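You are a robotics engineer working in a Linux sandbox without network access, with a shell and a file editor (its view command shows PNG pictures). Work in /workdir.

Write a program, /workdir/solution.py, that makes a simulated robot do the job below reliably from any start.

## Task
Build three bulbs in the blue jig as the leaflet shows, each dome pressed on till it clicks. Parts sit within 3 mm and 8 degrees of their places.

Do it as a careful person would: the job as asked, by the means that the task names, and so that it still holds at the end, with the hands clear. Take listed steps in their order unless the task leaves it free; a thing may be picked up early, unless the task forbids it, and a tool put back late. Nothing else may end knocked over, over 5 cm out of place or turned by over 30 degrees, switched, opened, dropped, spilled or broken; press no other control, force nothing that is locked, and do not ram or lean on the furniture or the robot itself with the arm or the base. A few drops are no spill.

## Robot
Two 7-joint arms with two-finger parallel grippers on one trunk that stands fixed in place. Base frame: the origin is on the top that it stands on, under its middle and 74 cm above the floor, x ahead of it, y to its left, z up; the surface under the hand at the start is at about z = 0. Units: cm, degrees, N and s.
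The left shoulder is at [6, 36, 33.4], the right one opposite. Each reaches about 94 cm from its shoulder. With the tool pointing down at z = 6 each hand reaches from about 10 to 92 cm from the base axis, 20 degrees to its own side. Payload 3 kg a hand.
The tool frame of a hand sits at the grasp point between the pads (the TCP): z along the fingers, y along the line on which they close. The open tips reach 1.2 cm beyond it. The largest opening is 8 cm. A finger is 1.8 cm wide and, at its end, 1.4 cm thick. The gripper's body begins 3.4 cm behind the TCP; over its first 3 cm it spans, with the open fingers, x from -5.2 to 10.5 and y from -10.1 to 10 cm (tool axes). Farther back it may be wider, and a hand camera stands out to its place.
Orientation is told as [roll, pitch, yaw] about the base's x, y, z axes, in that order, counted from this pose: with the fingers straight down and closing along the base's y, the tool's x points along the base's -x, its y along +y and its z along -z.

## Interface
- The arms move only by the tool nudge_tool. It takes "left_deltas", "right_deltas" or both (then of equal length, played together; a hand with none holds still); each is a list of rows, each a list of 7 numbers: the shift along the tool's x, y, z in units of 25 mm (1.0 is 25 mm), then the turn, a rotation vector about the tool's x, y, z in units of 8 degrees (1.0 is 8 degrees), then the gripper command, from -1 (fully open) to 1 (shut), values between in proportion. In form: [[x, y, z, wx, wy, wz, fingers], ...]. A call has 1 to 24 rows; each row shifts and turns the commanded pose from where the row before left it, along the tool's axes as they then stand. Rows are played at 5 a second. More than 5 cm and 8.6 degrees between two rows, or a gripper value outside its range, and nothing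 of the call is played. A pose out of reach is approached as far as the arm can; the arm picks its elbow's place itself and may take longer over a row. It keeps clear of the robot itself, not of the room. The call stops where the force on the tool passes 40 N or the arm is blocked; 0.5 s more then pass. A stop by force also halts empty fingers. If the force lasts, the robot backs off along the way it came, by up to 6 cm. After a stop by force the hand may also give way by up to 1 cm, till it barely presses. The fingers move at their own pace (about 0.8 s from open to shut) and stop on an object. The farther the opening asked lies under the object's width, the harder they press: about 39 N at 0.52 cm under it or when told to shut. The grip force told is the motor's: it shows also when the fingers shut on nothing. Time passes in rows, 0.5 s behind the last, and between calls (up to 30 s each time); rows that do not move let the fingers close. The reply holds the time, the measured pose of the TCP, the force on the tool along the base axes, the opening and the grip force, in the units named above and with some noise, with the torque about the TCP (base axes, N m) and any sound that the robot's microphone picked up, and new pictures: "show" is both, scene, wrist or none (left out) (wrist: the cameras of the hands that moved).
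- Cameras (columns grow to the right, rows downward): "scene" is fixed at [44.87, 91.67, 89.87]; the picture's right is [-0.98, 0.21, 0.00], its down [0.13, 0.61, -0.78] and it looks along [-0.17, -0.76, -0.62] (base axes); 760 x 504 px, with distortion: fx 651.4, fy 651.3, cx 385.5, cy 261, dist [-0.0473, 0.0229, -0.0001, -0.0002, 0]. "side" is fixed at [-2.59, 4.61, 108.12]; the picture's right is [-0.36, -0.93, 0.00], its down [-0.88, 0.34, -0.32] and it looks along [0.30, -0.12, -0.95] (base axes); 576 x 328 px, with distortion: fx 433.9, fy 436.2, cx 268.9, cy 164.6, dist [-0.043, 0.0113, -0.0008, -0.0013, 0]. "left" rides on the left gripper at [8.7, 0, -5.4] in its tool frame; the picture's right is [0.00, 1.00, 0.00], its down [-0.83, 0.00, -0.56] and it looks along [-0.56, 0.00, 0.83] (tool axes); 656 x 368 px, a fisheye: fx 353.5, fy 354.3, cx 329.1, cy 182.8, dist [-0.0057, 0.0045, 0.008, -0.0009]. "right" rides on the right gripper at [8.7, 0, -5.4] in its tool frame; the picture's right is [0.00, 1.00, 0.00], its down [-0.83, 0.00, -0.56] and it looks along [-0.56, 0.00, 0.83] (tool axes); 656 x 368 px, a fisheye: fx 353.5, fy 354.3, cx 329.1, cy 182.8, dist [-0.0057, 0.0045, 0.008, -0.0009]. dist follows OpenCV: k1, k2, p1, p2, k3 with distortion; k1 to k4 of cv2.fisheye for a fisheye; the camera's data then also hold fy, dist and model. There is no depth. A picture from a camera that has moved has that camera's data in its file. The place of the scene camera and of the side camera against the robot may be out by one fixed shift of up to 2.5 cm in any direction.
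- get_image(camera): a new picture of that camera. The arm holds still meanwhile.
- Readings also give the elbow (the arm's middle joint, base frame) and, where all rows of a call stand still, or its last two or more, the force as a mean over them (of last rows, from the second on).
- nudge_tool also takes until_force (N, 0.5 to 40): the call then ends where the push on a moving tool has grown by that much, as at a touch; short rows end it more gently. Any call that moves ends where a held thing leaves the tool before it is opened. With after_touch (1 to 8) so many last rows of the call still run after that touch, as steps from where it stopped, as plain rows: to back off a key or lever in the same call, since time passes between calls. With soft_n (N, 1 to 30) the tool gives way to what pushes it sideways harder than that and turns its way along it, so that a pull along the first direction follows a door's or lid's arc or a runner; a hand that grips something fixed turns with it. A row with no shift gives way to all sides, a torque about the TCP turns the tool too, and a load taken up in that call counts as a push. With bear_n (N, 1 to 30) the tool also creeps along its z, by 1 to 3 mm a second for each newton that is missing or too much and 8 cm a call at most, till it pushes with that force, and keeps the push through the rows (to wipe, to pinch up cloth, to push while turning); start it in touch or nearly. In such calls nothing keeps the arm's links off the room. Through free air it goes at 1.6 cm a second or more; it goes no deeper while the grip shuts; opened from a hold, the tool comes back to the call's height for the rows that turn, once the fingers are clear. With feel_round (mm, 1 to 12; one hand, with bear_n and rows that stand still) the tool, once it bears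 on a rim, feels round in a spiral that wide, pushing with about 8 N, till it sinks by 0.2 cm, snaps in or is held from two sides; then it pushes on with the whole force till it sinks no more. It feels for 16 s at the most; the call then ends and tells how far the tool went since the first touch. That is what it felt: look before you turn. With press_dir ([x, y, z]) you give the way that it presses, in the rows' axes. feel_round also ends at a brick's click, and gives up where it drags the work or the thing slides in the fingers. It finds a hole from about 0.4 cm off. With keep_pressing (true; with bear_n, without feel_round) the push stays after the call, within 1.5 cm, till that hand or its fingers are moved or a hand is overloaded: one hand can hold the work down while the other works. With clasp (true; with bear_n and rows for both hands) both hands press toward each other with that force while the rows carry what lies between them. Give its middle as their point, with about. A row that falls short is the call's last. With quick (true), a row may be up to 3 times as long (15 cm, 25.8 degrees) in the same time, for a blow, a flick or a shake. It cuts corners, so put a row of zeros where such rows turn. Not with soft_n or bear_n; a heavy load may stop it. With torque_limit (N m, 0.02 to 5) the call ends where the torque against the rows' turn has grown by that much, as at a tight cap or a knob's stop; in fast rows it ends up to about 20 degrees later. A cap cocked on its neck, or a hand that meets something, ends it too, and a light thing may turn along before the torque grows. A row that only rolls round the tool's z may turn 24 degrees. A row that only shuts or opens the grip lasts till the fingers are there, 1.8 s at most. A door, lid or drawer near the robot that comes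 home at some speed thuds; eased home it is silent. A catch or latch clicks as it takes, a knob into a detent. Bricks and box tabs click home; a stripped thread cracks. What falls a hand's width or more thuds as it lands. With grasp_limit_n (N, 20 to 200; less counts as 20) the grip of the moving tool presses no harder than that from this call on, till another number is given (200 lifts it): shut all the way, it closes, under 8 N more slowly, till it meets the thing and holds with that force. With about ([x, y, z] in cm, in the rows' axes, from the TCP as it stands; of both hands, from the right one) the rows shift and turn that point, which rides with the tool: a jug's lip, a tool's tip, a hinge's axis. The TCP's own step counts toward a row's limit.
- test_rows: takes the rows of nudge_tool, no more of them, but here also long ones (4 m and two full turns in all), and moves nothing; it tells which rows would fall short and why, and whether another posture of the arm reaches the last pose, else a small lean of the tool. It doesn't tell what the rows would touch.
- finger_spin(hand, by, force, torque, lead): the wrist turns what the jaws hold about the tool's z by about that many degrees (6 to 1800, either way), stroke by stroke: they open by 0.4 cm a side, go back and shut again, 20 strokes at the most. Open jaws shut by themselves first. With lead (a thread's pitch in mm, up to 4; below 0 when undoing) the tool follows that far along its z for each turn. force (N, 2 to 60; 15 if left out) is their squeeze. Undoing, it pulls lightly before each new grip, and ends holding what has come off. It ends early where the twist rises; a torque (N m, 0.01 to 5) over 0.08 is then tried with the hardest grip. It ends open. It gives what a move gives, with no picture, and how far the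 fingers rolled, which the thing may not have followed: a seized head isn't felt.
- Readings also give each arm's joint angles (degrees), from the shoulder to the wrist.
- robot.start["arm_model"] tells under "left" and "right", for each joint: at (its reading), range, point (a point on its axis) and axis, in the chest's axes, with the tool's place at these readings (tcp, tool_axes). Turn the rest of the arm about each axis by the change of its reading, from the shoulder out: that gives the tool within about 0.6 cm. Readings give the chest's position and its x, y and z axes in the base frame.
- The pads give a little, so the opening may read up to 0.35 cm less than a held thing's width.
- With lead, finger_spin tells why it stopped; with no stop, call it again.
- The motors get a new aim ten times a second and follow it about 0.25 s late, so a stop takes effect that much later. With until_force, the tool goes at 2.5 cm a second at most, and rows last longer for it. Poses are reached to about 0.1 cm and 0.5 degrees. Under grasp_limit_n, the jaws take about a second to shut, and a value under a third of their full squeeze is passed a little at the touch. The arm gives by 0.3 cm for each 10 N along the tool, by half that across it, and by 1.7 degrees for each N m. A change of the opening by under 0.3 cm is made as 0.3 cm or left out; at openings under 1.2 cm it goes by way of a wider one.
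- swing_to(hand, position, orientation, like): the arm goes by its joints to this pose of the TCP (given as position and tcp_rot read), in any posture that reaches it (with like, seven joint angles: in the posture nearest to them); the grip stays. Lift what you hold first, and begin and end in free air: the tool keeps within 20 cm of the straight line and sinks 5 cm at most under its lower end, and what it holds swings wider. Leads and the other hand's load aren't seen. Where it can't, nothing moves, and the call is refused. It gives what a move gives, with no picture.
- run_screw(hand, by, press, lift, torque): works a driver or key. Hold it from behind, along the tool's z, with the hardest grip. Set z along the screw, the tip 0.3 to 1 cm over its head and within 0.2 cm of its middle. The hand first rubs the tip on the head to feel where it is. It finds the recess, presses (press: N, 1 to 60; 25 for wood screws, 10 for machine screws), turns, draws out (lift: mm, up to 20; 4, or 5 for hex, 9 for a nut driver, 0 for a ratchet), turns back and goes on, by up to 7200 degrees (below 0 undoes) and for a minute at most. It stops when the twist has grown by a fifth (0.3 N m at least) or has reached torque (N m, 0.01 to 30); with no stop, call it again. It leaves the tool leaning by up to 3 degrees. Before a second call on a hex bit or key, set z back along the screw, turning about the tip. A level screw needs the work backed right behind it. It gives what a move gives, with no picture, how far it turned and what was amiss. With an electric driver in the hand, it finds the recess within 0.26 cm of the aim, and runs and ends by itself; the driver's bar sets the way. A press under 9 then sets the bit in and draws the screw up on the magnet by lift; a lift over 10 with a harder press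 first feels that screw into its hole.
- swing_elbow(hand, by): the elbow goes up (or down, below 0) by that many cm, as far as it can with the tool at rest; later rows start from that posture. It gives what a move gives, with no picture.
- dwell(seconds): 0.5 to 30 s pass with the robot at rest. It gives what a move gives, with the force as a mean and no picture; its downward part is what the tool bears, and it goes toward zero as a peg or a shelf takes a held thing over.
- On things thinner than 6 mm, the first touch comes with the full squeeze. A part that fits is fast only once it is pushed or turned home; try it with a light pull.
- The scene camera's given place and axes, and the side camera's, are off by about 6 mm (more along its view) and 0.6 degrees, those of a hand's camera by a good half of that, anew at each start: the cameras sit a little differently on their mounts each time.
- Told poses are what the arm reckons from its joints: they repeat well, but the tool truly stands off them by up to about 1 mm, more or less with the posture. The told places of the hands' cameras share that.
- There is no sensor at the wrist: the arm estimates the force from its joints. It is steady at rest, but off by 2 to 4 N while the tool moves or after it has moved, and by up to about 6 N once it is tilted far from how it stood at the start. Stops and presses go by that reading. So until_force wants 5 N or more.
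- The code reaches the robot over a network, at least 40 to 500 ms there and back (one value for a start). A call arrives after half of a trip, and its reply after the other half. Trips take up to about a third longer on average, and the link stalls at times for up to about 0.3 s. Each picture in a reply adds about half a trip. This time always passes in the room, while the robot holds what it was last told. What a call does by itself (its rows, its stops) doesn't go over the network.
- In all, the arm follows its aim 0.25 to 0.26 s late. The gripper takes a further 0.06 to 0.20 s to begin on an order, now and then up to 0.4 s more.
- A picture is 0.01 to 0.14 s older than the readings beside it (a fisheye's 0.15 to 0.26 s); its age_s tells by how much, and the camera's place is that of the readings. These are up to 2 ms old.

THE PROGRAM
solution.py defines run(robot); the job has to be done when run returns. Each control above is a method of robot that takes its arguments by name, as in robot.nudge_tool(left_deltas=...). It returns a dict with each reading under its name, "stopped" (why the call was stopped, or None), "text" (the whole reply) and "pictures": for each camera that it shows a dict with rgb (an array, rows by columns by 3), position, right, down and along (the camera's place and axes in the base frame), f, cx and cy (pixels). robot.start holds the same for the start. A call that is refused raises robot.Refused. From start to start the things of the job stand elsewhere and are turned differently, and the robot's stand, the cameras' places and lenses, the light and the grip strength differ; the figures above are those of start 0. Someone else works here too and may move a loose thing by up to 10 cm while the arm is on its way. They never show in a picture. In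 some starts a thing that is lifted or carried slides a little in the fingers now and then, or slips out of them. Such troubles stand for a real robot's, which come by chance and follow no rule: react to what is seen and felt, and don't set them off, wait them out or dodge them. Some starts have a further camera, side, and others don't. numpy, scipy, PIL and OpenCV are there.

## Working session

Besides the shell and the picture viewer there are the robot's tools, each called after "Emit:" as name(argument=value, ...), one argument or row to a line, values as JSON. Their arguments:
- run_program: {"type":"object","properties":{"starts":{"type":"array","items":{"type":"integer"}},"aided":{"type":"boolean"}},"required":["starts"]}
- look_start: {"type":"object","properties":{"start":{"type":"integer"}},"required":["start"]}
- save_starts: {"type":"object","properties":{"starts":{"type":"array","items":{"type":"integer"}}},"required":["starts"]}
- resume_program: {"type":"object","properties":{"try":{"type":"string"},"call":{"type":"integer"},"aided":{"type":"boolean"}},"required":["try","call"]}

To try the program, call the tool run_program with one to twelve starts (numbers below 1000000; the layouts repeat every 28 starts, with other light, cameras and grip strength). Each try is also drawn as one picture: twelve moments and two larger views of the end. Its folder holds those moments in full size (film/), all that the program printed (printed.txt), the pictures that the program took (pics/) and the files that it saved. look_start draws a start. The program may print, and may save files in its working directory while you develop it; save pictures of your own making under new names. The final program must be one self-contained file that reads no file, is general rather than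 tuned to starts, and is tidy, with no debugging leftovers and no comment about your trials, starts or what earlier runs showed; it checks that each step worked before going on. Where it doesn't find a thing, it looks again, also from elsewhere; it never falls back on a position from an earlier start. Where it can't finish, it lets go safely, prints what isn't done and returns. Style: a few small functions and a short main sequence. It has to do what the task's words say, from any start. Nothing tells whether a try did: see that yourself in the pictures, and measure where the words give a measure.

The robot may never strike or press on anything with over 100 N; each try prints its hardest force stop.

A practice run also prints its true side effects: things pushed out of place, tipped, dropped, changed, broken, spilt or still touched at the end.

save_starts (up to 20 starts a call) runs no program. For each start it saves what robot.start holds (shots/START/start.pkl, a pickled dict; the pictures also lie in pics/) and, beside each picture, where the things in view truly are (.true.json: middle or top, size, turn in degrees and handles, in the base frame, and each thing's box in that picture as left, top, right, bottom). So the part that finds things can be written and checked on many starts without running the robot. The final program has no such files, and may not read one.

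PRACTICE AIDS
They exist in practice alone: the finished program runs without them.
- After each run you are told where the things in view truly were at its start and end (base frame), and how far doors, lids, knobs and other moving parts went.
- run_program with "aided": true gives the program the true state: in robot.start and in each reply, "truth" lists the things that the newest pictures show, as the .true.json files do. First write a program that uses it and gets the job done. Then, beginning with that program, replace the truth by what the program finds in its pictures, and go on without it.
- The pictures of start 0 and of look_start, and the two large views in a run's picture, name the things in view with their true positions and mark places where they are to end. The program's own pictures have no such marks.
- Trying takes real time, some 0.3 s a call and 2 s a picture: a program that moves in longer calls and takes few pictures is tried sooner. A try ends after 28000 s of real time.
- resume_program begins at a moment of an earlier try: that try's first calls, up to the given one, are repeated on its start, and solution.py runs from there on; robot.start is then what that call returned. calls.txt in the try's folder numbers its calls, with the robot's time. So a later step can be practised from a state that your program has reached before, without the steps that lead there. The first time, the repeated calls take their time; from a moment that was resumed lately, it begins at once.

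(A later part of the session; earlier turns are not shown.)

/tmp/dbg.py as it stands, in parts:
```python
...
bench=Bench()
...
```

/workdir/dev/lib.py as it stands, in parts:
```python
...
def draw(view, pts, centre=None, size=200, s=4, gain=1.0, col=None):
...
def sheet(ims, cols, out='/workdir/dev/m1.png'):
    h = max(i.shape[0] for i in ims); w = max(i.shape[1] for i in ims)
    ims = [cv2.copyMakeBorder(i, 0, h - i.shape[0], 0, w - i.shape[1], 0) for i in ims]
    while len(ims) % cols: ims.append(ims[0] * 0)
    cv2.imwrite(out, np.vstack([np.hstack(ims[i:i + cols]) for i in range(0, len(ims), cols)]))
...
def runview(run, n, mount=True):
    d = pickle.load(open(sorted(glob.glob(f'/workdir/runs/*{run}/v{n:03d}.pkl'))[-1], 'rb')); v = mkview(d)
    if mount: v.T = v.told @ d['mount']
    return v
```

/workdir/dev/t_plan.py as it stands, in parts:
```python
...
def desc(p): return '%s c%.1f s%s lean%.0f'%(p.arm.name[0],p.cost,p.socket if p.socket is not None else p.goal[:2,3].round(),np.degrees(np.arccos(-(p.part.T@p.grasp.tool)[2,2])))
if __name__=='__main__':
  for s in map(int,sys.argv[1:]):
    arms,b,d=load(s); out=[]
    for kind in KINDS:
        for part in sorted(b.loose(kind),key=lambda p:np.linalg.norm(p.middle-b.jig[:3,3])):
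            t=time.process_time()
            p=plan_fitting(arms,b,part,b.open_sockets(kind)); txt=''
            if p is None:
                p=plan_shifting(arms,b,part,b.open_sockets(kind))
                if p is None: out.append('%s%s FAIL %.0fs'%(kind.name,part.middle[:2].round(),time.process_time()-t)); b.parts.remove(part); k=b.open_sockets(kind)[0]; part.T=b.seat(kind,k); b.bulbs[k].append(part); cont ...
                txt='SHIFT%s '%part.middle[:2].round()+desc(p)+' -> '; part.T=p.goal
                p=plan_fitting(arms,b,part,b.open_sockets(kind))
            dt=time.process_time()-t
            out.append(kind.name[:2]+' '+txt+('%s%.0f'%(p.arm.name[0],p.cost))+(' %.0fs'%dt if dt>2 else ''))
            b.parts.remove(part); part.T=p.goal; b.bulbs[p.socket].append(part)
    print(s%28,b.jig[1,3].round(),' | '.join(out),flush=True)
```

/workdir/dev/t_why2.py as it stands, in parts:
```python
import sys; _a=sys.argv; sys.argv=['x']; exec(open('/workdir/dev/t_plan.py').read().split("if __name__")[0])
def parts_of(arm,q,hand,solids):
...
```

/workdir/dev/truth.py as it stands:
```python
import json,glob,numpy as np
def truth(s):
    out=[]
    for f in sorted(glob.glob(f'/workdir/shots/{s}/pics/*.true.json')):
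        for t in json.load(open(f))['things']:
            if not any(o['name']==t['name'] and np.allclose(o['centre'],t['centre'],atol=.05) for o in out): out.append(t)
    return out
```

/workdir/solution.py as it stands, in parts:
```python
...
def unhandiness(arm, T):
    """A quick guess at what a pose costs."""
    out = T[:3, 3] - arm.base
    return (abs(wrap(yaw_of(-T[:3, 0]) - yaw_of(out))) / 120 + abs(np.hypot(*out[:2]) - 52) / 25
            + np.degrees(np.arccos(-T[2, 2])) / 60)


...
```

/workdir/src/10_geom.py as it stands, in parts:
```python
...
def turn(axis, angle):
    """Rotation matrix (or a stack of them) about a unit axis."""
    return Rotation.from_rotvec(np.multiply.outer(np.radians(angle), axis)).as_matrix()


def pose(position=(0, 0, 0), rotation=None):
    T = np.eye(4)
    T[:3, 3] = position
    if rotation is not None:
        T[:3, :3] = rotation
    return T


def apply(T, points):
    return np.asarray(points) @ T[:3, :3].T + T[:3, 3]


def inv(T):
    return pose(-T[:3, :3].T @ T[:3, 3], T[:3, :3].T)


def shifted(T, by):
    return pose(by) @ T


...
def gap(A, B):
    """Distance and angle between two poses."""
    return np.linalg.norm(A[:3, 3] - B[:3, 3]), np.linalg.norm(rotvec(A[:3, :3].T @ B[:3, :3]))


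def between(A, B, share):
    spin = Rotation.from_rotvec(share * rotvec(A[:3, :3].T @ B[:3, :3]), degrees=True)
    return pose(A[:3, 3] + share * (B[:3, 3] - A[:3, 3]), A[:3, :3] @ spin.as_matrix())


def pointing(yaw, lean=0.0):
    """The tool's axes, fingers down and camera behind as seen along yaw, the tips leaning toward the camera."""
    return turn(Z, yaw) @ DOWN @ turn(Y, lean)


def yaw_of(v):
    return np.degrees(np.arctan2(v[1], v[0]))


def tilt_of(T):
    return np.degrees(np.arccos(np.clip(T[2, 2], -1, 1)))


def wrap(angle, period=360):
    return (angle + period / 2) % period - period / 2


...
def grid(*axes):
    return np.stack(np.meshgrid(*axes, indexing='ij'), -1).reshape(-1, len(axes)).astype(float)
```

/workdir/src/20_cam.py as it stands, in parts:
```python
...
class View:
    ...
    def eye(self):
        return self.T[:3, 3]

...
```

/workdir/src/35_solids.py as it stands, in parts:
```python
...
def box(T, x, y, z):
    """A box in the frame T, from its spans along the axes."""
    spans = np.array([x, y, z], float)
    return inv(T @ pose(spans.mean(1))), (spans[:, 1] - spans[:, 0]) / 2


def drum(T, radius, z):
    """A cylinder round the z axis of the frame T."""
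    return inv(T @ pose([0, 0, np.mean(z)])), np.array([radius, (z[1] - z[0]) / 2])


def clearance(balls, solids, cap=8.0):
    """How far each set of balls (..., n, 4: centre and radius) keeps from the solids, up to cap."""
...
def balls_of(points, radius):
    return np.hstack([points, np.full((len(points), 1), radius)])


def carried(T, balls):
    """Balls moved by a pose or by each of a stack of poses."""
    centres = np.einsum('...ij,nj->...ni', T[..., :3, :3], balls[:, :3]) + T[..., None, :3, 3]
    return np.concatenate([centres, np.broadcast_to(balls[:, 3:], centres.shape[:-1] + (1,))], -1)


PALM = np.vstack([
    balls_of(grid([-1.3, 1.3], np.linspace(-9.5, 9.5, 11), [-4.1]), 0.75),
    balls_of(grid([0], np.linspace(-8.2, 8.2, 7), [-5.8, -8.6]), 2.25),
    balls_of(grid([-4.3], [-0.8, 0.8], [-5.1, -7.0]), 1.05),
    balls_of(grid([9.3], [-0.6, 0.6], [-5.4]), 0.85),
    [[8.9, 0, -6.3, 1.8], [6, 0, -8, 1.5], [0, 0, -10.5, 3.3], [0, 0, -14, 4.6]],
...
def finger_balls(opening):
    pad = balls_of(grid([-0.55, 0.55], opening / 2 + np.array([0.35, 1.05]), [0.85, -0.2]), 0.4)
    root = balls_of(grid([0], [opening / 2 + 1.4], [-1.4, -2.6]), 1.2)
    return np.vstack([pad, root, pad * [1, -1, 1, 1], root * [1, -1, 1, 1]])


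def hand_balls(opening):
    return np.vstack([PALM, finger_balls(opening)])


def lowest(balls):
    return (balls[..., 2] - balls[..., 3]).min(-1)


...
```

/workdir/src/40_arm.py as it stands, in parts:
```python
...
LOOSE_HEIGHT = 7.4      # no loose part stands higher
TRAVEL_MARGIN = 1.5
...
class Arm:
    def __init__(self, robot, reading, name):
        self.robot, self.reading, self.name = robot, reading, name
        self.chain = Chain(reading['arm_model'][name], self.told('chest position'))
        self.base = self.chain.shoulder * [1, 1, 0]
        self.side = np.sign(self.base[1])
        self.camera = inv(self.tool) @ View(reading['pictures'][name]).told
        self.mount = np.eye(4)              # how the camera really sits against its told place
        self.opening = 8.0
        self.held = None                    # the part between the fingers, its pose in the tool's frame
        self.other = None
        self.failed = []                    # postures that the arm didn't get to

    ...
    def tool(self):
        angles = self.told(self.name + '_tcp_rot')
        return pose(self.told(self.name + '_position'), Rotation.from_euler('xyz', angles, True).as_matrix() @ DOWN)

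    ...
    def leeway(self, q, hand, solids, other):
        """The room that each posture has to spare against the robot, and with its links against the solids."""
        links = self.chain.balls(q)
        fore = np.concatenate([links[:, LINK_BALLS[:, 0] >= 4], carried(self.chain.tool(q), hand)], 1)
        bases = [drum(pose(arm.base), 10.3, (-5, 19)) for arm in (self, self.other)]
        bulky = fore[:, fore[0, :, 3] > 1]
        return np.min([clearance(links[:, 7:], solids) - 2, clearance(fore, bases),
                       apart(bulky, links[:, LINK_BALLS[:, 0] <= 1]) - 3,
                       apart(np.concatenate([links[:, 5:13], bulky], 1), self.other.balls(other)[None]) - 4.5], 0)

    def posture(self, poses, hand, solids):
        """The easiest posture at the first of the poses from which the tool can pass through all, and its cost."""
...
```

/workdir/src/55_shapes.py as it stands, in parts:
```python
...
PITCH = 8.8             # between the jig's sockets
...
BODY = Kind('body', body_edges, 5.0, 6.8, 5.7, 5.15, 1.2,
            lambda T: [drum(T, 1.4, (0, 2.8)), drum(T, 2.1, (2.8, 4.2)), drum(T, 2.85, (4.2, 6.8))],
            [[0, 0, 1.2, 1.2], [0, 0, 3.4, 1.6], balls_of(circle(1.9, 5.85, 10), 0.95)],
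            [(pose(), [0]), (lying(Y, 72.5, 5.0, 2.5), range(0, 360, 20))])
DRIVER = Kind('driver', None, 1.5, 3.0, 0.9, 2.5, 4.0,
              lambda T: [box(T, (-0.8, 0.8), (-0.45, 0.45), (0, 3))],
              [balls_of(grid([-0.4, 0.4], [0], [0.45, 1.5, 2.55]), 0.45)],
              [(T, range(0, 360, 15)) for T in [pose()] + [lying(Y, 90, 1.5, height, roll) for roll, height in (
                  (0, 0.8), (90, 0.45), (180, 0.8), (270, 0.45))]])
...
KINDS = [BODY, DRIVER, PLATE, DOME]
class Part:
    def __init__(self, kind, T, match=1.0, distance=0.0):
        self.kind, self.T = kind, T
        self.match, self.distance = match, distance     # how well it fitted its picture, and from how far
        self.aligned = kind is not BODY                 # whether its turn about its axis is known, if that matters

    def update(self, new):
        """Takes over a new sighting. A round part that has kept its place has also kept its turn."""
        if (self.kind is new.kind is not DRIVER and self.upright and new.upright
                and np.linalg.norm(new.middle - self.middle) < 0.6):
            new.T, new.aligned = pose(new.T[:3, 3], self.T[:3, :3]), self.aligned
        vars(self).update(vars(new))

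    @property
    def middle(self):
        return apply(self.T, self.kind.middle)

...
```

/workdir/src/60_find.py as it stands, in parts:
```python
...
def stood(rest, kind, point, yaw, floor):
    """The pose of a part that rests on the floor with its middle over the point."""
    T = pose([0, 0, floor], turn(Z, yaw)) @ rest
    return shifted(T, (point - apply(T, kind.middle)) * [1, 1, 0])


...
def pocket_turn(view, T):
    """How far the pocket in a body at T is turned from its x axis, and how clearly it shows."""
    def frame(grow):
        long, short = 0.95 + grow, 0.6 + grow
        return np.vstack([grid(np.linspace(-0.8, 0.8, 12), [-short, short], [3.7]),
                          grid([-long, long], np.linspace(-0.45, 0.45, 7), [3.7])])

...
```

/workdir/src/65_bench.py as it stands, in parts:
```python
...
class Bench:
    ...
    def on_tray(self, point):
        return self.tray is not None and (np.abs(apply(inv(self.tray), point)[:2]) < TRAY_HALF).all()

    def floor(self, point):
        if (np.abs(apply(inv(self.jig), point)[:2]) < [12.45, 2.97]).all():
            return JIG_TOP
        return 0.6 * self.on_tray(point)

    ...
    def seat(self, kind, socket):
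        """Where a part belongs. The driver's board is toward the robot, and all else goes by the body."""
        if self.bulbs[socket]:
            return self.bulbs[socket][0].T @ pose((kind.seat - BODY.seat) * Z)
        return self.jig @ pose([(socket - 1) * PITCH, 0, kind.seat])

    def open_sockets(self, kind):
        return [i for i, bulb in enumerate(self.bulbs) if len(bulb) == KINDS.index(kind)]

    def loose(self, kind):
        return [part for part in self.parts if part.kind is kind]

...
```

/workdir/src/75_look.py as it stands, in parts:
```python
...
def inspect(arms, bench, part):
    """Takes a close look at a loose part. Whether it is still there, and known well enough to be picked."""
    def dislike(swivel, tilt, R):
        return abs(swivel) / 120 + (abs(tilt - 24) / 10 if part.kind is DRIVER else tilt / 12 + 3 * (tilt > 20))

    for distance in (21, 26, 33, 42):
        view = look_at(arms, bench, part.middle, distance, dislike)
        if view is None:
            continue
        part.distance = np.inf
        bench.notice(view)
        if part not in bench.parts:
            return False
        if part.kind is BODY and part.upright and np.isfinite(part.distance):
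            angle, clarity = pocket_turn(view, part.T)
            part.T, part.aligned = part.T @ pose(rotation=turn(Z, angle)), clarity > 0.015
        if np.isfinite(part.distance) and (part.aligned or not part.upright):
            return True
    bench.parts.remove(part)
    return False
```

```bash
cd /workdir && python3 - <<'EOF'
p='src/40_arm.py'; s=open(p).read()
s=s.replace("""        bases = [drum(pose(arm.base), 10.3, (-5, 19)) for arm in (self, self.other)]
        bulky""","""        bases = [drum(pose(arm.base), *size) for arm in (self, self.other) for size in ((10.3, (-5, 7)), (9.4, (7, 19)))]
        bulky""")
open(p,'w').write(s)
p='src/55_shapes.py'; s=open(p).read()
s=s.replace("""        self.aligned = kind is not BODY                 # whether its turn about its axis is known, if that matters
""","""        self.inspected = False                          # whether it has been seen from nearby, its turn included
        self.missed = []                                # arms and tool poses with which it wasn't picked up
""")
s=s.replace("""        if (self.kind is new.kind is not DRIVER and self.upright and new.upright
                and np.linalg.norm(new.middle - self.middle) < 0.6):
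            new.T, new.aligned = pose(new.T[:3, 3], self.T[:3, :3]), self.aligned
        vars(self).update(vars(new))
""","""        if self.kind is not new.kind or self.upright != new.upright or np.linalg.norm(new.middle - self.middle) > 0.8:
            self.inspected = False
        elif self.upright and self.kind is not DRIVER:
            new.T = pose(new.T[:3, 3], self.T[:3, :3])
        self.kind, self.T, self.match, self.distance = new.kind, new.T, new.match, new.distance
""")
open(p,'w').write(s)
p='src/75_look.py'; s=open(p).read()
s=s.replace("""        if part.kind is BODY and part.upright and np.isfinite(part.distance):
            angle, clarity = pocket_turn(view, part.T)
            part.T, part.aligned = part.T @ pose(rotation=turn(Z, angle)), clarity > 0.015
        if np.isfinite(part.distance) and (part.aligned or not part.upright):
            return True
    bench.parts.remove(part)
    return False
""","""        part.inspected = np.isfinite(part.distance)
        if part.inspected and part.kind is BODY and part.upright:
            angle, clarity = pocket_turn(view, part.T)
            part.T, part.inspected = part.T @ pose(rotation=turn(Z, angle)), clarity > 0.015
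        if part.inspected:
            return
    bench.parts.remove(part)
""").replace("            return False\n","            return\n").replace('''"""Takes a close look at a loose part. Whether it is still there, and known well enough to be picked."""''','''"""Takes a close look at a loose part, and forgets it if it isn't there."""''')
open(p,'w').write(s)
EOF
cat > src/70_plan.py <<'EOF'
# ---------------------------------------------------------------- planning how a part is carried

class Grasp:
    """A way to hold a part: the tool's pose in the part's frame."""

    def __init__(self, kind, tool):
        self.kind, self.tool = kind, tool
        self.width = kind.width if kind is not DRIVER else np.abs(tool[:2, 1]) @ [1.6, 0.9]
        self.opening = min(self.width + 2.1, 8.0)
        self.load = carried(inv(tool), kind.balls)


class Plan:
    """An arm, a part and a grasp, the part's goal (in a socket or on the top) and the postures above both ends."""

    def __init__(self, cost, arm, part, grasp, goal, socket, pick, place):
        self.cost, self.arm, self.part, self.grasp = cost, arm, part, grasp
        self.goal, self.socket, self.pick, self.place = goal, socket, pick, place


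def grasps(part, floor, step, leans, grip):
    """The grasps whose fingers close level, point downward and end at the height grip on the part."""
    for angle, lean in grid(range(0, 360, step), leans):
        R = pointing(angle, lean)
        tcp = -0.6 * (part.kind.width < 2) * R[:, 2] * [1, 1, 0] + (grip + np.abs(R[2]) @ [0.9, 0, 1.2]) * Z
        T = part.T @ pose(tcp, R)
        if abs(T[2, 1]) < 0.2 and T[2, 2] < -0.45:
            short = floor + 0.12 - lowest(carried(T, finger_balls(0)))
            yield Grasp(part.kind, inv(part.T) @ shifted(T, max(short, 0) * Z))


def fitting_grasps(bench, part):
    step, leans = (180, [0]) if part.kind is DRIVER else (15, [0, 18, -18])
    return list(grasps(part, bench.floor(part.middle), step, leans, part.kind.grip)) if part.upright else []


def shifting_grasps(bench, part):
    step, leans = (15, [0, 18, -18, 29, -29, 40, 50, 55]) if part.upright else (90, np.outer([1, -1], [25, 35, 45, 53]).flat)
    return list(grasps(part, bench.floor(part.middle), step, leans, 1.7 if part.kind is DRIVER else part.kind.grip))


def above(T, *needs):
    """T raised till each of the sets of balls, given in the tool's frame, is over its height."""
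    return shifted(T, max(height - lowest(carried(T, balls)) for balls, height in needs) * Z)


def above_part(T):
    return above(T, (hand_balls(8), LOOSE_HEIGHT + TRAVEL_MARGIN))


def above_goal(T, kind, goal, load):
    under = goal[2, 3] + (0 if goal[2, 3] < 1 else 4.0 if kind is DRIVER else 1.9 if kind is BODY else 1.1)
    return above(T, (hand_balls(8), max(goal[2, 3] + kind.height + 0.7, LOOSE_HEIGHT)), (load, under + 1.7))


def room_on_way(T, top, hand, solids, load=np.zeros((0, 4))):
    """The least gap to the solids on the way straight up from T to top."""
    way = np.array([between(T, top, share) for share in np.linspace(0, 1, 5)])
    over_top = lowest(carried(T, hand[:len(PALM)])) - 0.1
    return min(clearance(carried(way, np.vstack([hand, load])), solids, 2.0).min(), over_top)


def visit(arm, T, top, hand, solids, load=np.zeros((0, 4))):
    """The posture at top from which the tool can go straight down to T, and its cost."""
    room = room_on_way(T, top, hand, solids, load)
    if room < 0.35 or clearance(carried(T, hand), arm.keep_out) < 0:
        return None, np.inf
    q, cost = arm.posture([top, T], hand, solids)
    return q, cost + 1.5 * max(1.5 - room, 0)


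def pick_posture(arm, bench, part, grasp):
    T = part.T @ grasp.tool
    return visit(arm, T, above_part(T), hand_balls(grasp.opening), bench.solids([part]))


def place_posture(arm, bench, part, grasp, goal, socket):
    T = goal @ grasp.tool
    solids = bench.solids([part] + ([] if socket is None else bench.bulbs[socket]))
    load = grasp.load[carried(T, grasp.load)[:, 2] > (0 if socket is None else 5.5)]
    return visit(arm, T, above_goal(T, part.kind, goal, grasp.load), hand_balls(min(grasp.width + 1.4, 8)), solids, load)


def unhandiness(arm, T):
    """A quick guess at what the arm's posture costs with the tool at T."""
    out = T[:3, 3] - arm.base
    return abs(wrap(yaw_of(-T[:3, 0]) - yaw_of(out))) / 120 + abs(np.hypot(*out[:2]) - 52) / 25


def risk(arm, part, grasp):
    """The cost of leaning, of taking a driver askew, and of a grasp like one that has failed."""
    missed = sum(other is arm and gap(T, part.T @ grasp.tool)[1] < 20 for other, T in part.missed)
    askew = (part.kind is DRIVER) * (abs(grasp.tool[0, 1]) + 3 * abs(grasp.tool[0, 1] * grasp.tool[1, 1]))
    return (180 - tilt_of(grasp.tool)) / 12 + askew + 5 * missed


def best_plan(bench, part, options, enough=4, accept=lambda goal: True):
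    """The cheapest of the first few options (arm, grasp, goal, socket, extra cost) that can be carried out."""
    def guess(option):
        arm, grasp, goal, _, extra = option
        return extra + unhandiness(arm, part.T @ grasp.tool) + unhandiness(arm, goal @ grasp.tool)

    picks, places, plans = {}, {}, []
    for arm, grasp, goal, socket, extra in sorted(options, key=guess):
        if (arm, grasp) not in picks:
            picks[arm, grasp] = pick_posture(arm, bench, part, grasp)
        pick, pick_cost = picks[arm, grasp]
        if pick is None:
            continue
        key = arm, tuple((goal @ grasp.tool).round(2).flat)
        if key not in places:
            places[key] = place_posture(arm, bench, part, grasp, goal, socket)
        place, place_cost = places[key]
        if place is not None and accept(goal):
            plans.append(Plan(pick_cost + place_cost + extra, arm, part, grasp, goal, socket, pick, place))
            if sum(max(3 / max(plan.cost, 3), 0.15) for plan in plans) >= enough:
                break
    return min(plans, key=lambda plan: plan.cost, default=None)


def plan_fitting(arms, bench, part, sockets, enough=4):
    """A plan that takes the part straight to one of the sockets."""
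    turns = [0] if part.kind is DRIVER else [0, 180] if part.kind is BODY else range(0, 360, 30)
    goals = [(bench.seat(part.kind, socket) @ pose(rotation=turn(Z, angle)), socket) for socket in sockets for angle in turns]
    holds = [(arm, grasp, risk(arm, part, grasp)) for arm in arms for grasp in fitting_grasps(bench, part)]
    return best_plan(bench, part, [(arm, grasp, *goal, cost) for arm, grasp, cost in holds for goal in goals], enough)


def free_spots(arms, bench, part, count=10):
    """Places on the bare top with room round them, each with its cost."""
    spots = grid(np.arange(12, 47, 2), bench.jig[1, 3] + np.arange(-50, 51, 2), [0])
    solids = bench.solids([part]) + [drum(pose(arm.base), 14, (0, 20)) for arm in arms]
    solids.append(box(bench.jig, (-14, 14), (-5, 5), (0, 11)))
    room = clearance(np.stack([balls_of(spots + z * Z, 0) for z in (1, 6)], 1), solids, 10.0)
    off_reach = np.min([np.abs(np.linalg.norm(spots - arm.base, axis=1) - 52) for arm in arms], 0)
    cost = (10 - room) / 2 + off_reach / 20 + np.linalg.norm(spots - part.middle, axis=1) / 40
    cost[room < 4.5] = np.inf
    for _ in range(count):
        best = cost.argmin()
        if np.isfinite(cost[best]):
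            yield spots[best], cost[best]
        cost[np.linalg.norm(spots - spots[best], axis=1) < 7] = np.inf


def plan_shifting(arms, bench, part):
    """A plan that stands the part on a free spot from which it can be fitted when its turn comes."""
    holds = []
    for arm in arms:
        ranked = sorted(((arm, grasp, risk(arm, part, grasp)) for grasp in shifting_grasps(bench, part)),
                        key=lambda hold: hold[2] + unhandiness(arm, part.T @ hold[1].tool))
        holds += islice((hold for hold in ranked if pick_posture(arm, bench, part, hold[1])[0] is not None), 6)
    verdicts = {}

    def fits_from(goal):
        key = tuple((goal if part.kind is DRIVER else goal[:3, 3]).round(1).flat)
        if key not in verdicts:
            verdicts[key] = plan_fitting_later(arms, bench, part, goal) is not None
        return verdicts[key]

    goals = [(pose(spot, turn(Z, angle)), cost) for spot, cost in free_spots(arms, bench, part) for angle in range(0, 360, 30)]
    return best_plan(bench, part, [(arm, grasp, goal, None, cost + more) for arm, grasp, cost in holds
                                   for goal, more in goals], accept=fits_from)


def plan_fitting_later(arms, bench, part, T):
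    """How the part could be fitted from T when its turn comes, with the bodies standing in the jig."""
    stage = KINDS.index(part.kind)
    later, there = copy(bench), Part(part.kind, T)
    later.parts = [other for other in bench.parts if KINDS.index(other.kind) > stage]
    later.bulbs = [bulb or [Part(BODY, bench.seat(BODY, i))] for i, bulb in enumerate(bench.bulbs)]
    return plan_fitting(arms, later, there, [i for i, bulb in enumerate(bench.bulbs) if len(bulb) <= stage], 0)


def plan_making_room(arms, bench):
    """A plan that takes away a part which the bodies would box in, while that can still be done."""
    for part in bench.parts:
        near = (np.abs(apply(inv(bench.jig), part.middle)[:2]) < [PITCH + 18, 18]).all()
        if near and part.kind is not BODY and plan_fitting_later(arms, bench, part, part.T) is None:
            plan = plan_shifting(arms, bench, part)
            if plan:
                return plan
    return None


def plans_for(arms, bench, kind):
    """What might be done next to get a part of this kind into the jig, the most direct first."""
    sockets = bench.open_sockets(kind)
    parts = sorted(bench.loose(kind), key=lambda part: np.linalg.norm(part.middle - bench.jig[:3, 3]))
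    if kind is BODY:
        yield plan_making_room(arms, bench)
    for part in parts:
        yield plan_fitting(arms, bench, part, sockets)
    for part in parts:
        yield plan_shifting(arms, bench, part)
    wanted = np.array([part.middle for part in parts] + [bench.seat(BODY, i)[:3, 3] for i in sockets])
    away = {part: np.linalg.norm(wanted - part.middle, axis=1).min() for part in bench.parts if part.kind is not kind}
    for part in sorted(away, key=away.get):
        if away[part] < 14:
            yield plan_shifting(arms, bench, part)


def choose_plan(arms, bench, kind):
    return next(filter(None, plans_for(arms, bench, kind)), None)
EOF
python3 - <<'EOF'
p='/workdir/src/40_arm.py'; s=open(p).read()
s=s.replace("""        bases = [drum(pose(arm.base), *size) for arm in (self, self.other) for size in ((10.3, (-5, 7)), (9.4, (7, 19)))]
        bulky""","""        bulky""").replace("clearance(fore, bases),","clearance(fore, self.keep_out),")
s=s.replace("""        self.side = np.sign(self.base[1])
""","""        self.side = np.sign(self.base[1])
        self.keep_out = [drum(pose(self.base * [1, side, 1]), *size)        # the robot keeps its hands out of these
                         for side in (1, -1) for size in ((10.3, (-5, 7)), (9.4, (7, 19)))]
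""")
open(p,'w').write(s)
p='/workdir/dev/t_plan.py'; s=open(p).read()
s=s[:s.index("if __name__")]+'''if __name__=='__main__':
  for s in map(int,sys.argv[1:]):
    arms,b,d=load(s); out=[]; t0=time.process_time()
    for kind in KINDS:
      for _ in range(12):
        if not b.open_sockets(kind): break
        t=time.process_time()
        p=choose_plan(arms,b,kind); dt=time.process_time()-t; dt=' %.0fs'%dt if dt>8 else ''
        if p is None:
            part=b.loose(kind)[0]; out.append('FAIL %s%s%s socks%s'%(kind.name,part.middle[:2].round(),dt,b.open_sockets(kind))); b.parts.remove(part); k=b.open_sockets(kind)[0]; part.T=b.seat(kind,k); b.bulbs[k].append(part); continue
        lean=round(180-tilt_of(p.grasp.tool))
        out.append(p.part.kind.name[:2]+('' if p.socket is not None else '%s>%s'%(p.part.middle[:2].round(),p.goal[:2,3].round())).replace('.','').replace('  ',' ').replace('[ ','[')+p.arm.name[0].upper()+'%.0f'%p.cost+('/%d'%lean if lean else '')+dt)
        p.part.T=p.goal
        if p.socket is not None: b.parts.remove(p.part); p.part.T=b.seat(kind,p.socket); b.bulbs[p.socket].append(p.part)
    print(s%28,b.jig[1,3].round(),' '.join(out),'%.0fs'%(time.process_time()-t0),flush=True)
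'''
open(p,'w').write(s)
EOF
export OMP_NUM_THREADS=1 OPENBLAS_NUM_THREADS=1; (timeout 570 python3 dev/t_plan.py $(seq 56 2 78) 82 > /tmp/a.txt 2>&1 &  timeout 570 python3 dev/t_plan.py $(seq 57 2 83) > /tmp/b.txt 2>&1; wait); cat /tmp/a.txt /tmp/b.txt | sort -n
```

```text
0 -13.0 boL2 boL1 boR5/18 drR1 drR4 dr[8 7]>[14 -13]L8/18 drL2 plL5/18 plR8/18 plR8 doL1 doL2 doR7 6s
1 -23.0 pl[19 -33]>[46 -69]R10/18 boL2 boL1 boR4 drL2 drL2 drR7 plL1 plR6 plR4 doL3/18 doR8 doR6 7s
2 7.0 boL8/18 boL1 boL5 drR2 drL2 dr[42 54]>[38 -17]L3 drR2 plR1 plR3/18 pl[2 -24]>[38 -17]L9/29 plL1 doR1 doL2 doR3 10s
3 -3.0 dr[42 8]>[44 1]L2 boL3/18 boR2 boL1 drR1 drR1 drL6 plR5/18 plL2 plR1 doL2 doL4/18 doR3 6s
4 -13.0 dr[33 -5]>[46 -49]R11/40 dr[16 4]>[12 13]R7 boL1 boL2 boR5 drR2 drL4 drR5 plR8/18 plR4 plR4 doL3 doL2 doR7 8s
5 -18.0 dr[31 -4]>[46 16]L4 boL3 boR6 boL4/18 drL2 drL1 dr[19 22]>[46 16]R5/18 drR6 plR9/18 plR6 plR7/18 doL2 doL2 doR8 9s
6 -43.0 dr[35 -47]>[46 -69]R6 dr[35 -35]>[46 1]L7 boR4 boR7 boR8/18 drR7 drR5 drR6 plR4 plR4 plR4 doR7 doR5 doR5 5s
7 7.0 dr[37 10]>[16 -13]L4 boR1 boR1 boL8/18 drL2 drL1 dr[43 48]>[46 27]L2 drR2 plR4/18 plL1 plR4 doR2 doR2 doR9/18 7s
8 -43.0 pl[22 -44]>[32 -81]R8/18 dr[17 -51]>[16 -87]R10/18 dr[13 -27]>[20 -75]R13/55 boR4 boR4 boL5/18 drR5 drR5 drR6 plR9/18 plR6 plR4 doR7 doR5 doR5 10s
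9 -13.0 boL1 boR2 boL1 drR1 drR6 dr[26 35]>[12 13]R7/18 drL5 plL1 plL7/18 plR4 doL2 doL4/18 doR4 5s
10 -13.0 boL2 boR1 boL1 drL3 drL3 drL4 plL5/18 plL3 plR10/18 doL1 doL5/18 doR4 4s
11 -53.0 dr[16 -44]>[32 -81]R10/50 boR3 boR4 boR7 drR2 drR8 pl[17 -52]>[32 -81]R8/18 FAIL driver[ 38. -10.] socks[1] plR7/18 plR4 plR4 doR5 doR5 doR5 10s
12 -13.0 boL2 boL1 boL1 drR2 dr[9 8]>[12 13]R5/18 drR5 do[37 -24]>[46 -63]R4/18 pl[19 -25]>[12 -13]L6/18 pl[12 -13]>[12 -13]L2 pl[12 -13]>[12 -13]L2 pl[12 -13]>[12 -13]L2 pl[12 -13]>[12 -13]L2 pl[12 -13]>[12 -13]L2 pl[12 -13]>[12 -13]L2 pl[12 -13]>[12 -13]L2 plL2 plR3 doR3 doR5 19s
13 -38.0 do[20 -43]>[46 -68]R9/18 dr[45 -13]>[46 6]R4 boL4/18 boR5 dr[40 -9]>[16 12]R4 do[40 -28]>[12 -12]L3 FAIL body[ 41. -17.] socks[2] drL4 drR5 drR7 plR5 plR4 plR4 doR5 doR7 doR4 12s
14 2.0 boR2 boL2 boL5 drR1 drR2 drL5 plR5/18 plL4 plL1 doL3 doL3 doL6 4s
15 -38.0 dr[21 -31]>[12 -12]L7/18 boL2 boR11/18 boR4 drL3 drR5 drR11 plR7 plR4 plR4 doR5 doR5 doR10 4s
16 -43.0 dr[17 -32]>[46 1]L9/55 boR7 boR5 boL6/18 drR6 drR5 dr[53 -11]>[46 1]R4 drR6 plR5 plR7 plR4 doR9/18 doR5 doR5 7s
17 -13.0 boL1 boL3/18 bo[34 33]>[46 23]L11/45 boL1 drR2 drR4 drL3 plL2 plL2 plR8/18 doL1 doR3 doR5 4s
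18 -58.0 dr[30 -53]>[36 -80]R5/18 dr[29 -48]>[30 -88]R9 dr[22 -32]>[14 -10]L11/40 boR3 boR6 boR8/18 drR2 drR5 drR8 plR3 plR4 plR4 doR2 doR5 doR5 6s
19 -43.0 dr[44 -37]>[46 1]R3 boR7 boL6/18 boR6/18 drR5 drR6 drR6 plR7 plR4 plR4 doR6 doR5 doR5 6s
20 -23.0 dr[39 -6]>[46 21]L3 pl[18 -29]>[46 -69]R9/18 boL1 boR4 boR4 drL1 drL1 dr[38 8]>[46 21]L6 drR6 plR7 plR4 plR4 doL2 doR5 doR7 5s
21 14.0 boR2 boR3/18 boR2 drL4 dr[10 47]>[46 60]L12/50 drL5 dr[9 55]>[46 60]L6/40 drL5 plR1 plR4/18 plR1 doR3 doR1 doR1 6s
22 -13.0 boL2 boR1 boL1 drR3 drL3 drL4 plL1 plL3 plR7 doR1 doR6 doR9/18 3s
23 -3.0 dr[22 3]>[42 1]R5 boR3 boL2 do[44 -10]>[12 13]R3 bo[37 -9]>[42 -9]R5/25 boR1 drR3 drL4 pl[23 -23]>[28 -27]L5 pl[17 -7]>[14 -13]L3 FAIL driver[32. 13.] socks[2] plL2 plL2 plR9/18 doR2 doL1 doR4 6s
25 -13.0 dr[13 -8]>[12 -11]L4 boR1 boL1 boL4 drL2 drL2 drL1 plR5 plR3 plR4 doL1 doL5/18 doR7 4s
26 -5.0 boR2 boR1 boL1 drR1 dr[18 29]>[12 13]R9/40 drR2 dr[26 36]>[12 13]R7/18 drL4 plL4/18 plL4/18 plR1 doR3 doL2 doL2 6s
27 -23.0 boL1 boL1 boR4 drL1 drL5 do[40 -27]>[14 -11]L3 pl[36 -42]>[46 -69]R5 pl[23 -44]>[38 -57]R8/18 FAIL driver[38.  3.] socks[2] plR4 plR5 plR4 doL4/18 doL2 doR5 10s
```

```bash
cd /workdir && python3 - <<'EOF'
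p='/workdir/src/70_plan.py'; s=open(p).read()
s=s.replace("""    step, leans = (15, [0, 18, -18, 29, -29, 40, 50, 55]) if part.upright else (90, np.outer([1, -1], [25, 35, 45, 53]).flat)
""","""    step, leans = (15, [0, 18, -18, 29, -29, 40, 50, 55]) if part.upright else (90, [25, 33, 40, 50, 60, -25, -33, -40])
""")
s=s.replace("""        if away[part] < 14:
""","""        if away[part] < 14 and not part.moved:
""")
open(p,'w').write(s)
p='/workdir/src/55_shapes.py'; s=open(p).read()
s=s.replace("""        self.missed = [] ""","""        self.moved = False                              # whether the robot has set it down where it is
        self.missed = [] """)
open(p,'w').write(s)
p='/workdir/dev/t_plan.py'; s=open(p).read()
s=s.replace("p.part.T=p.goal\n","p.part.T=p.goal; p.part.moved=True\n")
open(p,'w').write(s)
EOF
export OMP_NUM_THREADS=1 OPENBLAS_NUM_THREADS=1; (timeout 570 python3 dev/t_plan.py 67 68 69 > /tmp/a.txt 2>&1 &  timeout 570 python3 dev/t_plan.py 73 79 83 > /tmp/b.txt 2>&1; wait); cat /tmp/a.txt /tmp/b.txt | sort -n; grep -h 'tilt[3-9][0-9]' runs/01[234]_*/log.txt
```

```text
11 -53.0 dr[16 -44]>[32 -81]R10/50 boR3 boR4 boR7 drR2 drR8 dr[38 -10]>[46 -9]R10/60 drR5 plR7/18 plR8/18 plR4 doR5 doR5 doR5 7s
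12 -13.0 boL2 dr[23 -16]>[46 -49]R15/60 boL1 boL1 drR2 drR4 dr[9 8]>[12 13]R5/18 drL5 plL4/18 plR6 pl[11 -48]>[46 -63]R12/50 plR4 doL4/18 doR6 doR7 7s
13 -38.0 do[20 -43]>[46 -68]R9/18 dr[45 -13]>[46 6]R4 boL4/18 boR5 dr[40 -9]>[16 12]R4 do[40 -28]>[12 -12]L3 FAIL body[ 41. -17.] socks[2] drL4 drR5 drR7 plR5 plR4 plR4 doR5 doR7 doR4 10s
17 -13.0 boL1 boL3/18 bo[34 33]>[46 31]L10/60 boL1 drR2 drR4 drL3 plL2 plL2 plR8/18 doL1 doR3 doR5 4s
23 -3.0 dr[22 3]>[42 1]R5 boR3 boL2 do[44 -10]>[12 13]R3 bo[37 -9]>[42 -9]R5/25 boR1 drR3 drL4 pl[23 -23]>[28 -27]L5 pl[17 -7]>[14 -13]L3 FAIL driver[32. 13.] socks[2] plL2 plL2 plR9/18 doR2 doL1 doR4 6s
27 -23.0 boL1 boL1 dr[38 3]>[46 11]L11/60 boR4 drL1 drL5 drR6 plR7 plR8/18 plR5 doL1 doL4/18 doR5 7s
  56    0.0  <driver [ 36.94 -11.08   0.45] yaw114 tilt90.0 m0.83 d42>
  59    0.0  <driver [ 24.91 -15.83   0.8 ] yaw180 tilt90.0 m0.92 d42>
  60    0.0  <body [ 36.64 -16.74   1.01] yaw-2 tilt72.8 m0.75 d45>
  59    0.0  <body [34.99 28.06  0.99] yaw100 tilt72.6 m0.74 d41>
  59    0.0  <body [ 32.78 -11.85   0.98] yaw38 tilt72.5 m0.78 d43>
  59    0.0  <driver [31.47 13.85  0.45] yaw-149 tilt90.0 m0.99 d46>
  57    0.0  <driver [36.21  3.34  0.45] yaw96 tilt90.0 m0.87 d44>
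```

```bash
cd /workdir && python3 - <<'EOF'
p='/workdir/src/70_plan.py'; s=open(p).read()
old=s[s.index("def plan_shifting("):s.index("def plan_fitting_later(")]
new='''def plan_shifting(arms, bench, part, rest=np.eye(4), enough=4):
    """A plan that sets the part down, upright or at rest as given, on a free spot from which it can go on."""
    holds = []
    for arm in arms:
        ranked = sorted(((arm, grasp, risk(arm, part, grasp)) for grasp in shifting_grasps(bench, part)),
                        key=lambda hold: hold[2] + unhandiness(arm, part.T @ hold[1].tool))
        holds += islice((hold for hold in ranked if pick_posture(arm, bench, part, hold[1])[0] is not None), 10)
    without, verdicts = copy(bench), {}
    without.parts = [other for other in bench.parts if other is not part]

    def leads_on(goal):
        there = Part(part.kind, goal)
        key = tuple((goal[:3, 3] if there.upright and part.kind is not DRIVER else goal).round(1).flat)
        if key not in verdicts:
            verdicts[key] = (plan_fitting_later(arms, without, there) if there.upright
                             else plan_shifting(arms, without, there, enough=0))
        return verdicts[key]

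    goals = [(stood(rest, part.kind, spot, angle, 0), cost)
             for spot, cost in free_spots(arms, bench, part) for angle in range(0, 360, 30)]
    return best_plan(bench, part, [(arm, grasp, goal, None, cost + more) for arm, grasp, cost in holds
                                   for goal, more in goals], enough, leads_on)


def plan_freeing(arms, bench, part):
    """A plan that stands the part on a free spot, or else lays it where there is room to stand it up."""
    plan = plan_shifting(arms, bench, part)
    if plan or part.upright:
        return plan
    return plan_shifting(arms, bench, part, shifted(part.T, -bench.floor(part.middle) * Z), 1)


'''
s=s.replace(old,new)
s=s.replace('''def plan_fitting_later(arms, bench, part, T):
    """How the part could be fitted from T when its turn comes, with the bodies standing in the jig."""
    stage = KINDS.index(part.kind)
    later, there = copy(bench), Part(part.kind, T)
''','''def plan_fitting_later(arms, bench, part):
    """How the part could be fitted when its turn comes, with the bodies standing in the jig."""
    stage, later = KINDS.index(part.kind), copy(bench)
''').replace("plan_fitting(arms, later, there,","plan_fitting(arms, later, part,").replace("plan_fitting_later(arms, bench, part, part.T) is None","plan_fitting_later(arms, bench, part) is None")
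s=s.replace("            plan = plan_shifting(arms, bench, part)\n            if plan:","            plan = plan_freeing(arms, bench, part)\n            if plan:")
s=s.replace("yield plan_shifting(","yield plan_freeing(")
s=s.replace("""    step, leans = (15, [0, 18, -18, 29, -29, 40, 50, 55]) if part.upright else (90, [25, 33, 40, 50, 60, -25, -33, -40])
""","""    step, leans = 15, [0, 18, -18, 29, -29, 40, 50, 55]
    if not part.upright:
        step, leans = 90, [25, 33, 40, 50, 60, -25, -33, -40, tilt_of(part.T), -tilt_of(part.T)]
""")
s=s.replace("""    return q, cost + 1.5 * max(1.5 - room, 0)""","""    return q, cost + 1.5 * max(1.5 - room, 0) + (180 - tilt_of(T)) / 24""")
s=s.replace("""    return abs(wrap(yaw_of(-T[:3, 0]) - yaw_of(out))) / 120 + abs(np.hypot(*out[:2]) - 52) / 25
""","""    return (abs(wrap(yaw_of(-T[:3, 0]) - yaw_of(out))) / 120 + abs(np.hypot(*out[:2]) - 52) / 25
            + (180 - tilt_of(T)) / 24)
""")
s=s.replace('''"""The cost of leaning, of taking a driver askew, and of a grasp like one that has failed."""''','''"""The cost of taking a driver askew, and of a grasp like one that has failed."""''')
s=s.replace("    return (180 - tilt_of(grasp.tool)) / 12 + askew + 5 * missed\n","    return askew + (4 * missed if missed < 2 else np.inf)\n")
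s=s.replace("""    for arm, grasp, goal, socket, extra in sorted(options, key=guess):
""","""    for arm, grasp, goal, socket, extra in sorted((option for option in options if option[-1] < np.inf), key=guess):
""")
open(p,'w').write(s)
EOF
export OMP_NUM_THREADS=1 OPENBLAS_NUM_THREADS=1; (timeout 570 python3 dev/t_plan.py 67 68 69 > /tmp/a.txt 2>&1 &  timeout 570 python3 dev/t_plan.py 73 79 83 > /tmp/b.txt 2>&1; wait); cat /tmp/a.txt /tmp/b.txt | sort -n
ls runs/00[56]_start0/*.pkl | xargs -n1 basename | tr '\n' ' '
cat > /tmp/m.py <<'EOF'
exec(open('/workdir/dev/lib.py').read())
ims=[]
for f in ['005_start0/b_hover','006_start0/d_hover','006_start0/p_hover','006_start0/m_hover']:
    d=pickle.load(open(f'/workdir/runs/{f}.pkl','rb')); ims.append(np.array(d['pic']['rgb'])[::-1,::-1,::-1].copy()); print(d['p'])
sheet(ims,2)
EOF
python3 /tmp/m.py
```

```text
11 -53.0 dr[16 -44]>[32 -81]R10/50 boR3 boR4 boR7 drR2 drR8 dr[38 -10]>[46 -9]R9/60 drR5 plR7/18 plR8/18 plR4 doR5 doR5 doR5 8s
12 -13.0 boL2 dr[23 -16]>[46 -49]R14/60 boL1 boL1 drR2 drR4 dr[9 8]>[12 13]R5/18 drL5 plL4/18 plR6 pl[11 -48]>[46 -63]R12/50 plR4 doL4/18 doR6 doR7 8s
13 -38.0 do[20 -43]>[46 -68]R9/18 dr[45 -13]>[46 6]R4 boL4/18 boR5 dr[40 -9]>[16 12]R4 do[40 -28]>[12 -12]L3 FAIL body[ 41. -17.] socks[2] drL4 drR5 drR7 plR5 plR4 plR4 doR5 doR7 doR4 12s
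17 -13.0 boL1 boL3/18 bo[34 33]>[46 23]L8/73 boL1 drR2 drR4 drL3 plL2 plL2 plR8/18 doL1 doR3 doR5 4s
23 -3.0 dr[22 3]>[42 1]R5 boR3 boL2 do[44 -10]>[12 13]R3 bo[37 -9]>[42 -9]R6/25 boR1 drL1 drL4 pl[23 -23]>[28 -27]L5 pl[17 -7]>[14 -13]L3 FAIL driver[32. 13.] socks[2] plL2 plL2 plR9/18 doR2 doL1 doR4 9s
27 -23.0 boL1 boL1 dr[38 3]>[46 11]L9/60 boR4 drL1 drL5 drR6 plR7 plR8/18 plR5 doL1 doL4/18 doR5 9s
b_at.pkl b_done.pkl b_held.pkl b_hover.pkl b_pre.pkl d_at.pkl d_done.pkl d_held.pkl d_hover.pkl d_low.pkl d_pre.pkl m_at.pkl m_done.pkl m_held.pkl m_hover.pkl m_pre.pkl m_set.pkl p_at.pkl p_done.pkl p_held.pkl p_hover.pkl p_pre.pkl b_at.pkl b_done.pkl b_held.pkl b_hover.pkl b_pre.pkl d_done.pkl d_hover.pkl d_in.pkl d_open.pkl m_at.pkl m_done.pkl m_held.pkl m_hover.pkl m_in.pkl m_pr12.pkl m_pr20.pkl m_pr30.pkl m_pr6.pkl m_pre.pkl m_set.pkl p_at.pkl p_done.pkl p_held.pkl p_hover.pkl p_in.pkl p_low.pkl p_pre.pkl [ 29.17 -12.99  10.21]
[ 29.19 -13.04  12.02]
[ 29.22 -13.    12.48]
[ 29.18 -13.01  12.01]
```

View /workdir/dev/m1.png

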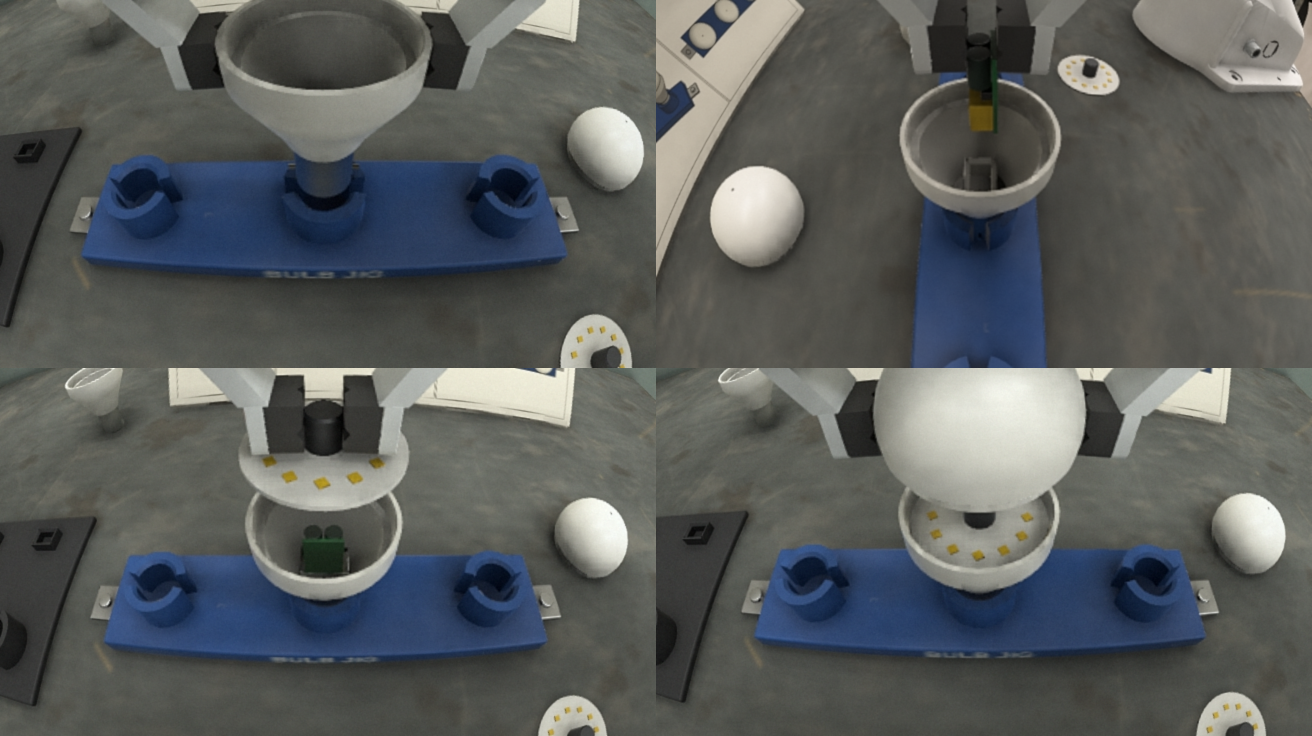

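```bash
cd /workdir && cat > /tmp/m.py <<'EOF'
import sys; _a=sys.argv; sys.argv=['x']; exec(open('/workdir/dev/t_plan.py').read().split("if __name__")[0])
for s,xy in ((69,(41,-17)),(79,(32,13))):
    arms,b,d=load(s)
    part=min(b.parts,key=lambda p:np.linalg.norm(p.middle[:2]-xy)); print(part.T.round(2)[:3], b.tray[:3,3], yaw_of(b.tray[:3,0]), b.on_tray(part.middle))
    b.parts=[part]
    for g in shifting_grasps(b,part):
        T=part.T@g.tool; hand=hand_balls(g.opening); sol=b.solids([part])
        r=[room_on_way(T,above_part(T),hand,[x]) for x in sol]; i=int(np.argmin(r))
        print(round(180-tilt_of(g.tool)),round(np.degrees(np.arcsin(-T[2,0]))),round(r[i],2),inv(sol[i][0])[:3,3].round(),sol[i][1].round(1),[pick_posture(a,b,part,g)[1].__round__(1) for a in arms])
ims=[]
for s,n,c in ((69,10,[40,-17,2]),(79,10,[32.6,12.4,0])):
    best=min((runview(f'start{s}',k) for k in range(8,14)),key=lambda v:np.linalg.norm(v.eye-c))
    ims.append(draw(best,[np.array([c],float)],size=220,s=2.5))
sheet(ims,2)
EOF
python3 /tmp/m.py | sed 's/np.float64//g'
```

```text
[[  0.3    0.04   0.95  36.64]
 [ -0.01   1.    -0.04 -16.74]
 [ -0.96   0.     0.3    1.01]] [29. -9.  0.] -92.99999999999999 False
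25 -48 -0.49 [ 62. -32.  11.] [21.7  4.8 16.6] [inf, inf]
33 -40 1.15 [ 62. -32.  11.] [21.7  4.8 16.6] [(inf), (inf)]
40 -33 1.9 [ 62. -32.  11.] [21.7  4.8 16.6] [(3.0), (2.8)]
73 0 2.0 [97.  0. 75.] [ 23. 200.  75.] [(0.7), (0.5)]
25 48 -4.37 [ 62. -32.  11.] [21.7  4.8 16.6] [inf, inf]
33 40 -4.14 [ 62. -32.  11.] [21.7  4.8 16.6] [inf, inf]
40 33 -3.37 [ 62. -32.  11.] [21.7  4.8 16.6] [inf, inf]
50 23 -2.04 [ 62. -32.  11.] [21.7  4.8 16.6] [inf, inf]
60 13 -0.47 [ 62. -32.  11.] [21.7  4.8 16.6] [inf, inf]
73 0 1.84 [ 62. -32.  11.] [21.7  4.8 16.6] [(0.7), (0.8)]
[[-0.86 -0.    0.52 31.47]
 [-0.52 -0.   -0.86 13.85]
 [ 0.   -1.    0.    0.45]] [29.  26.5  0. ] -89.99999999999999 False
33 -57 -0.92 [29. -3.  1.] [14.6  3.   0.8] [inf, inf]
40 -50 -0.92 [29. -3.  1.] [14.6  3.   0.8] [inf, inf]
90 0 -0.92 [29. -3.  1.] [14.6  3.   0.8] [inf, inf]
33 57 -4.49 [97.  0. 75.] [ 23. 200.  75.] [inf, inf]
40 50 -3.18 [97.  0. 75.] [ 23. 200.  75.] [inf, inf]
50 40 -1.27 [97.  0. 75.] [ 23. 200.  75.] [inf, inf]
60 30 -0.92 [29. -3.  1.] [14.6  3.   0.8] [inf, inf]
90 0 -0.92 [29. -3.  1.] [14.6  3.   0.8] [inf, inf]
```

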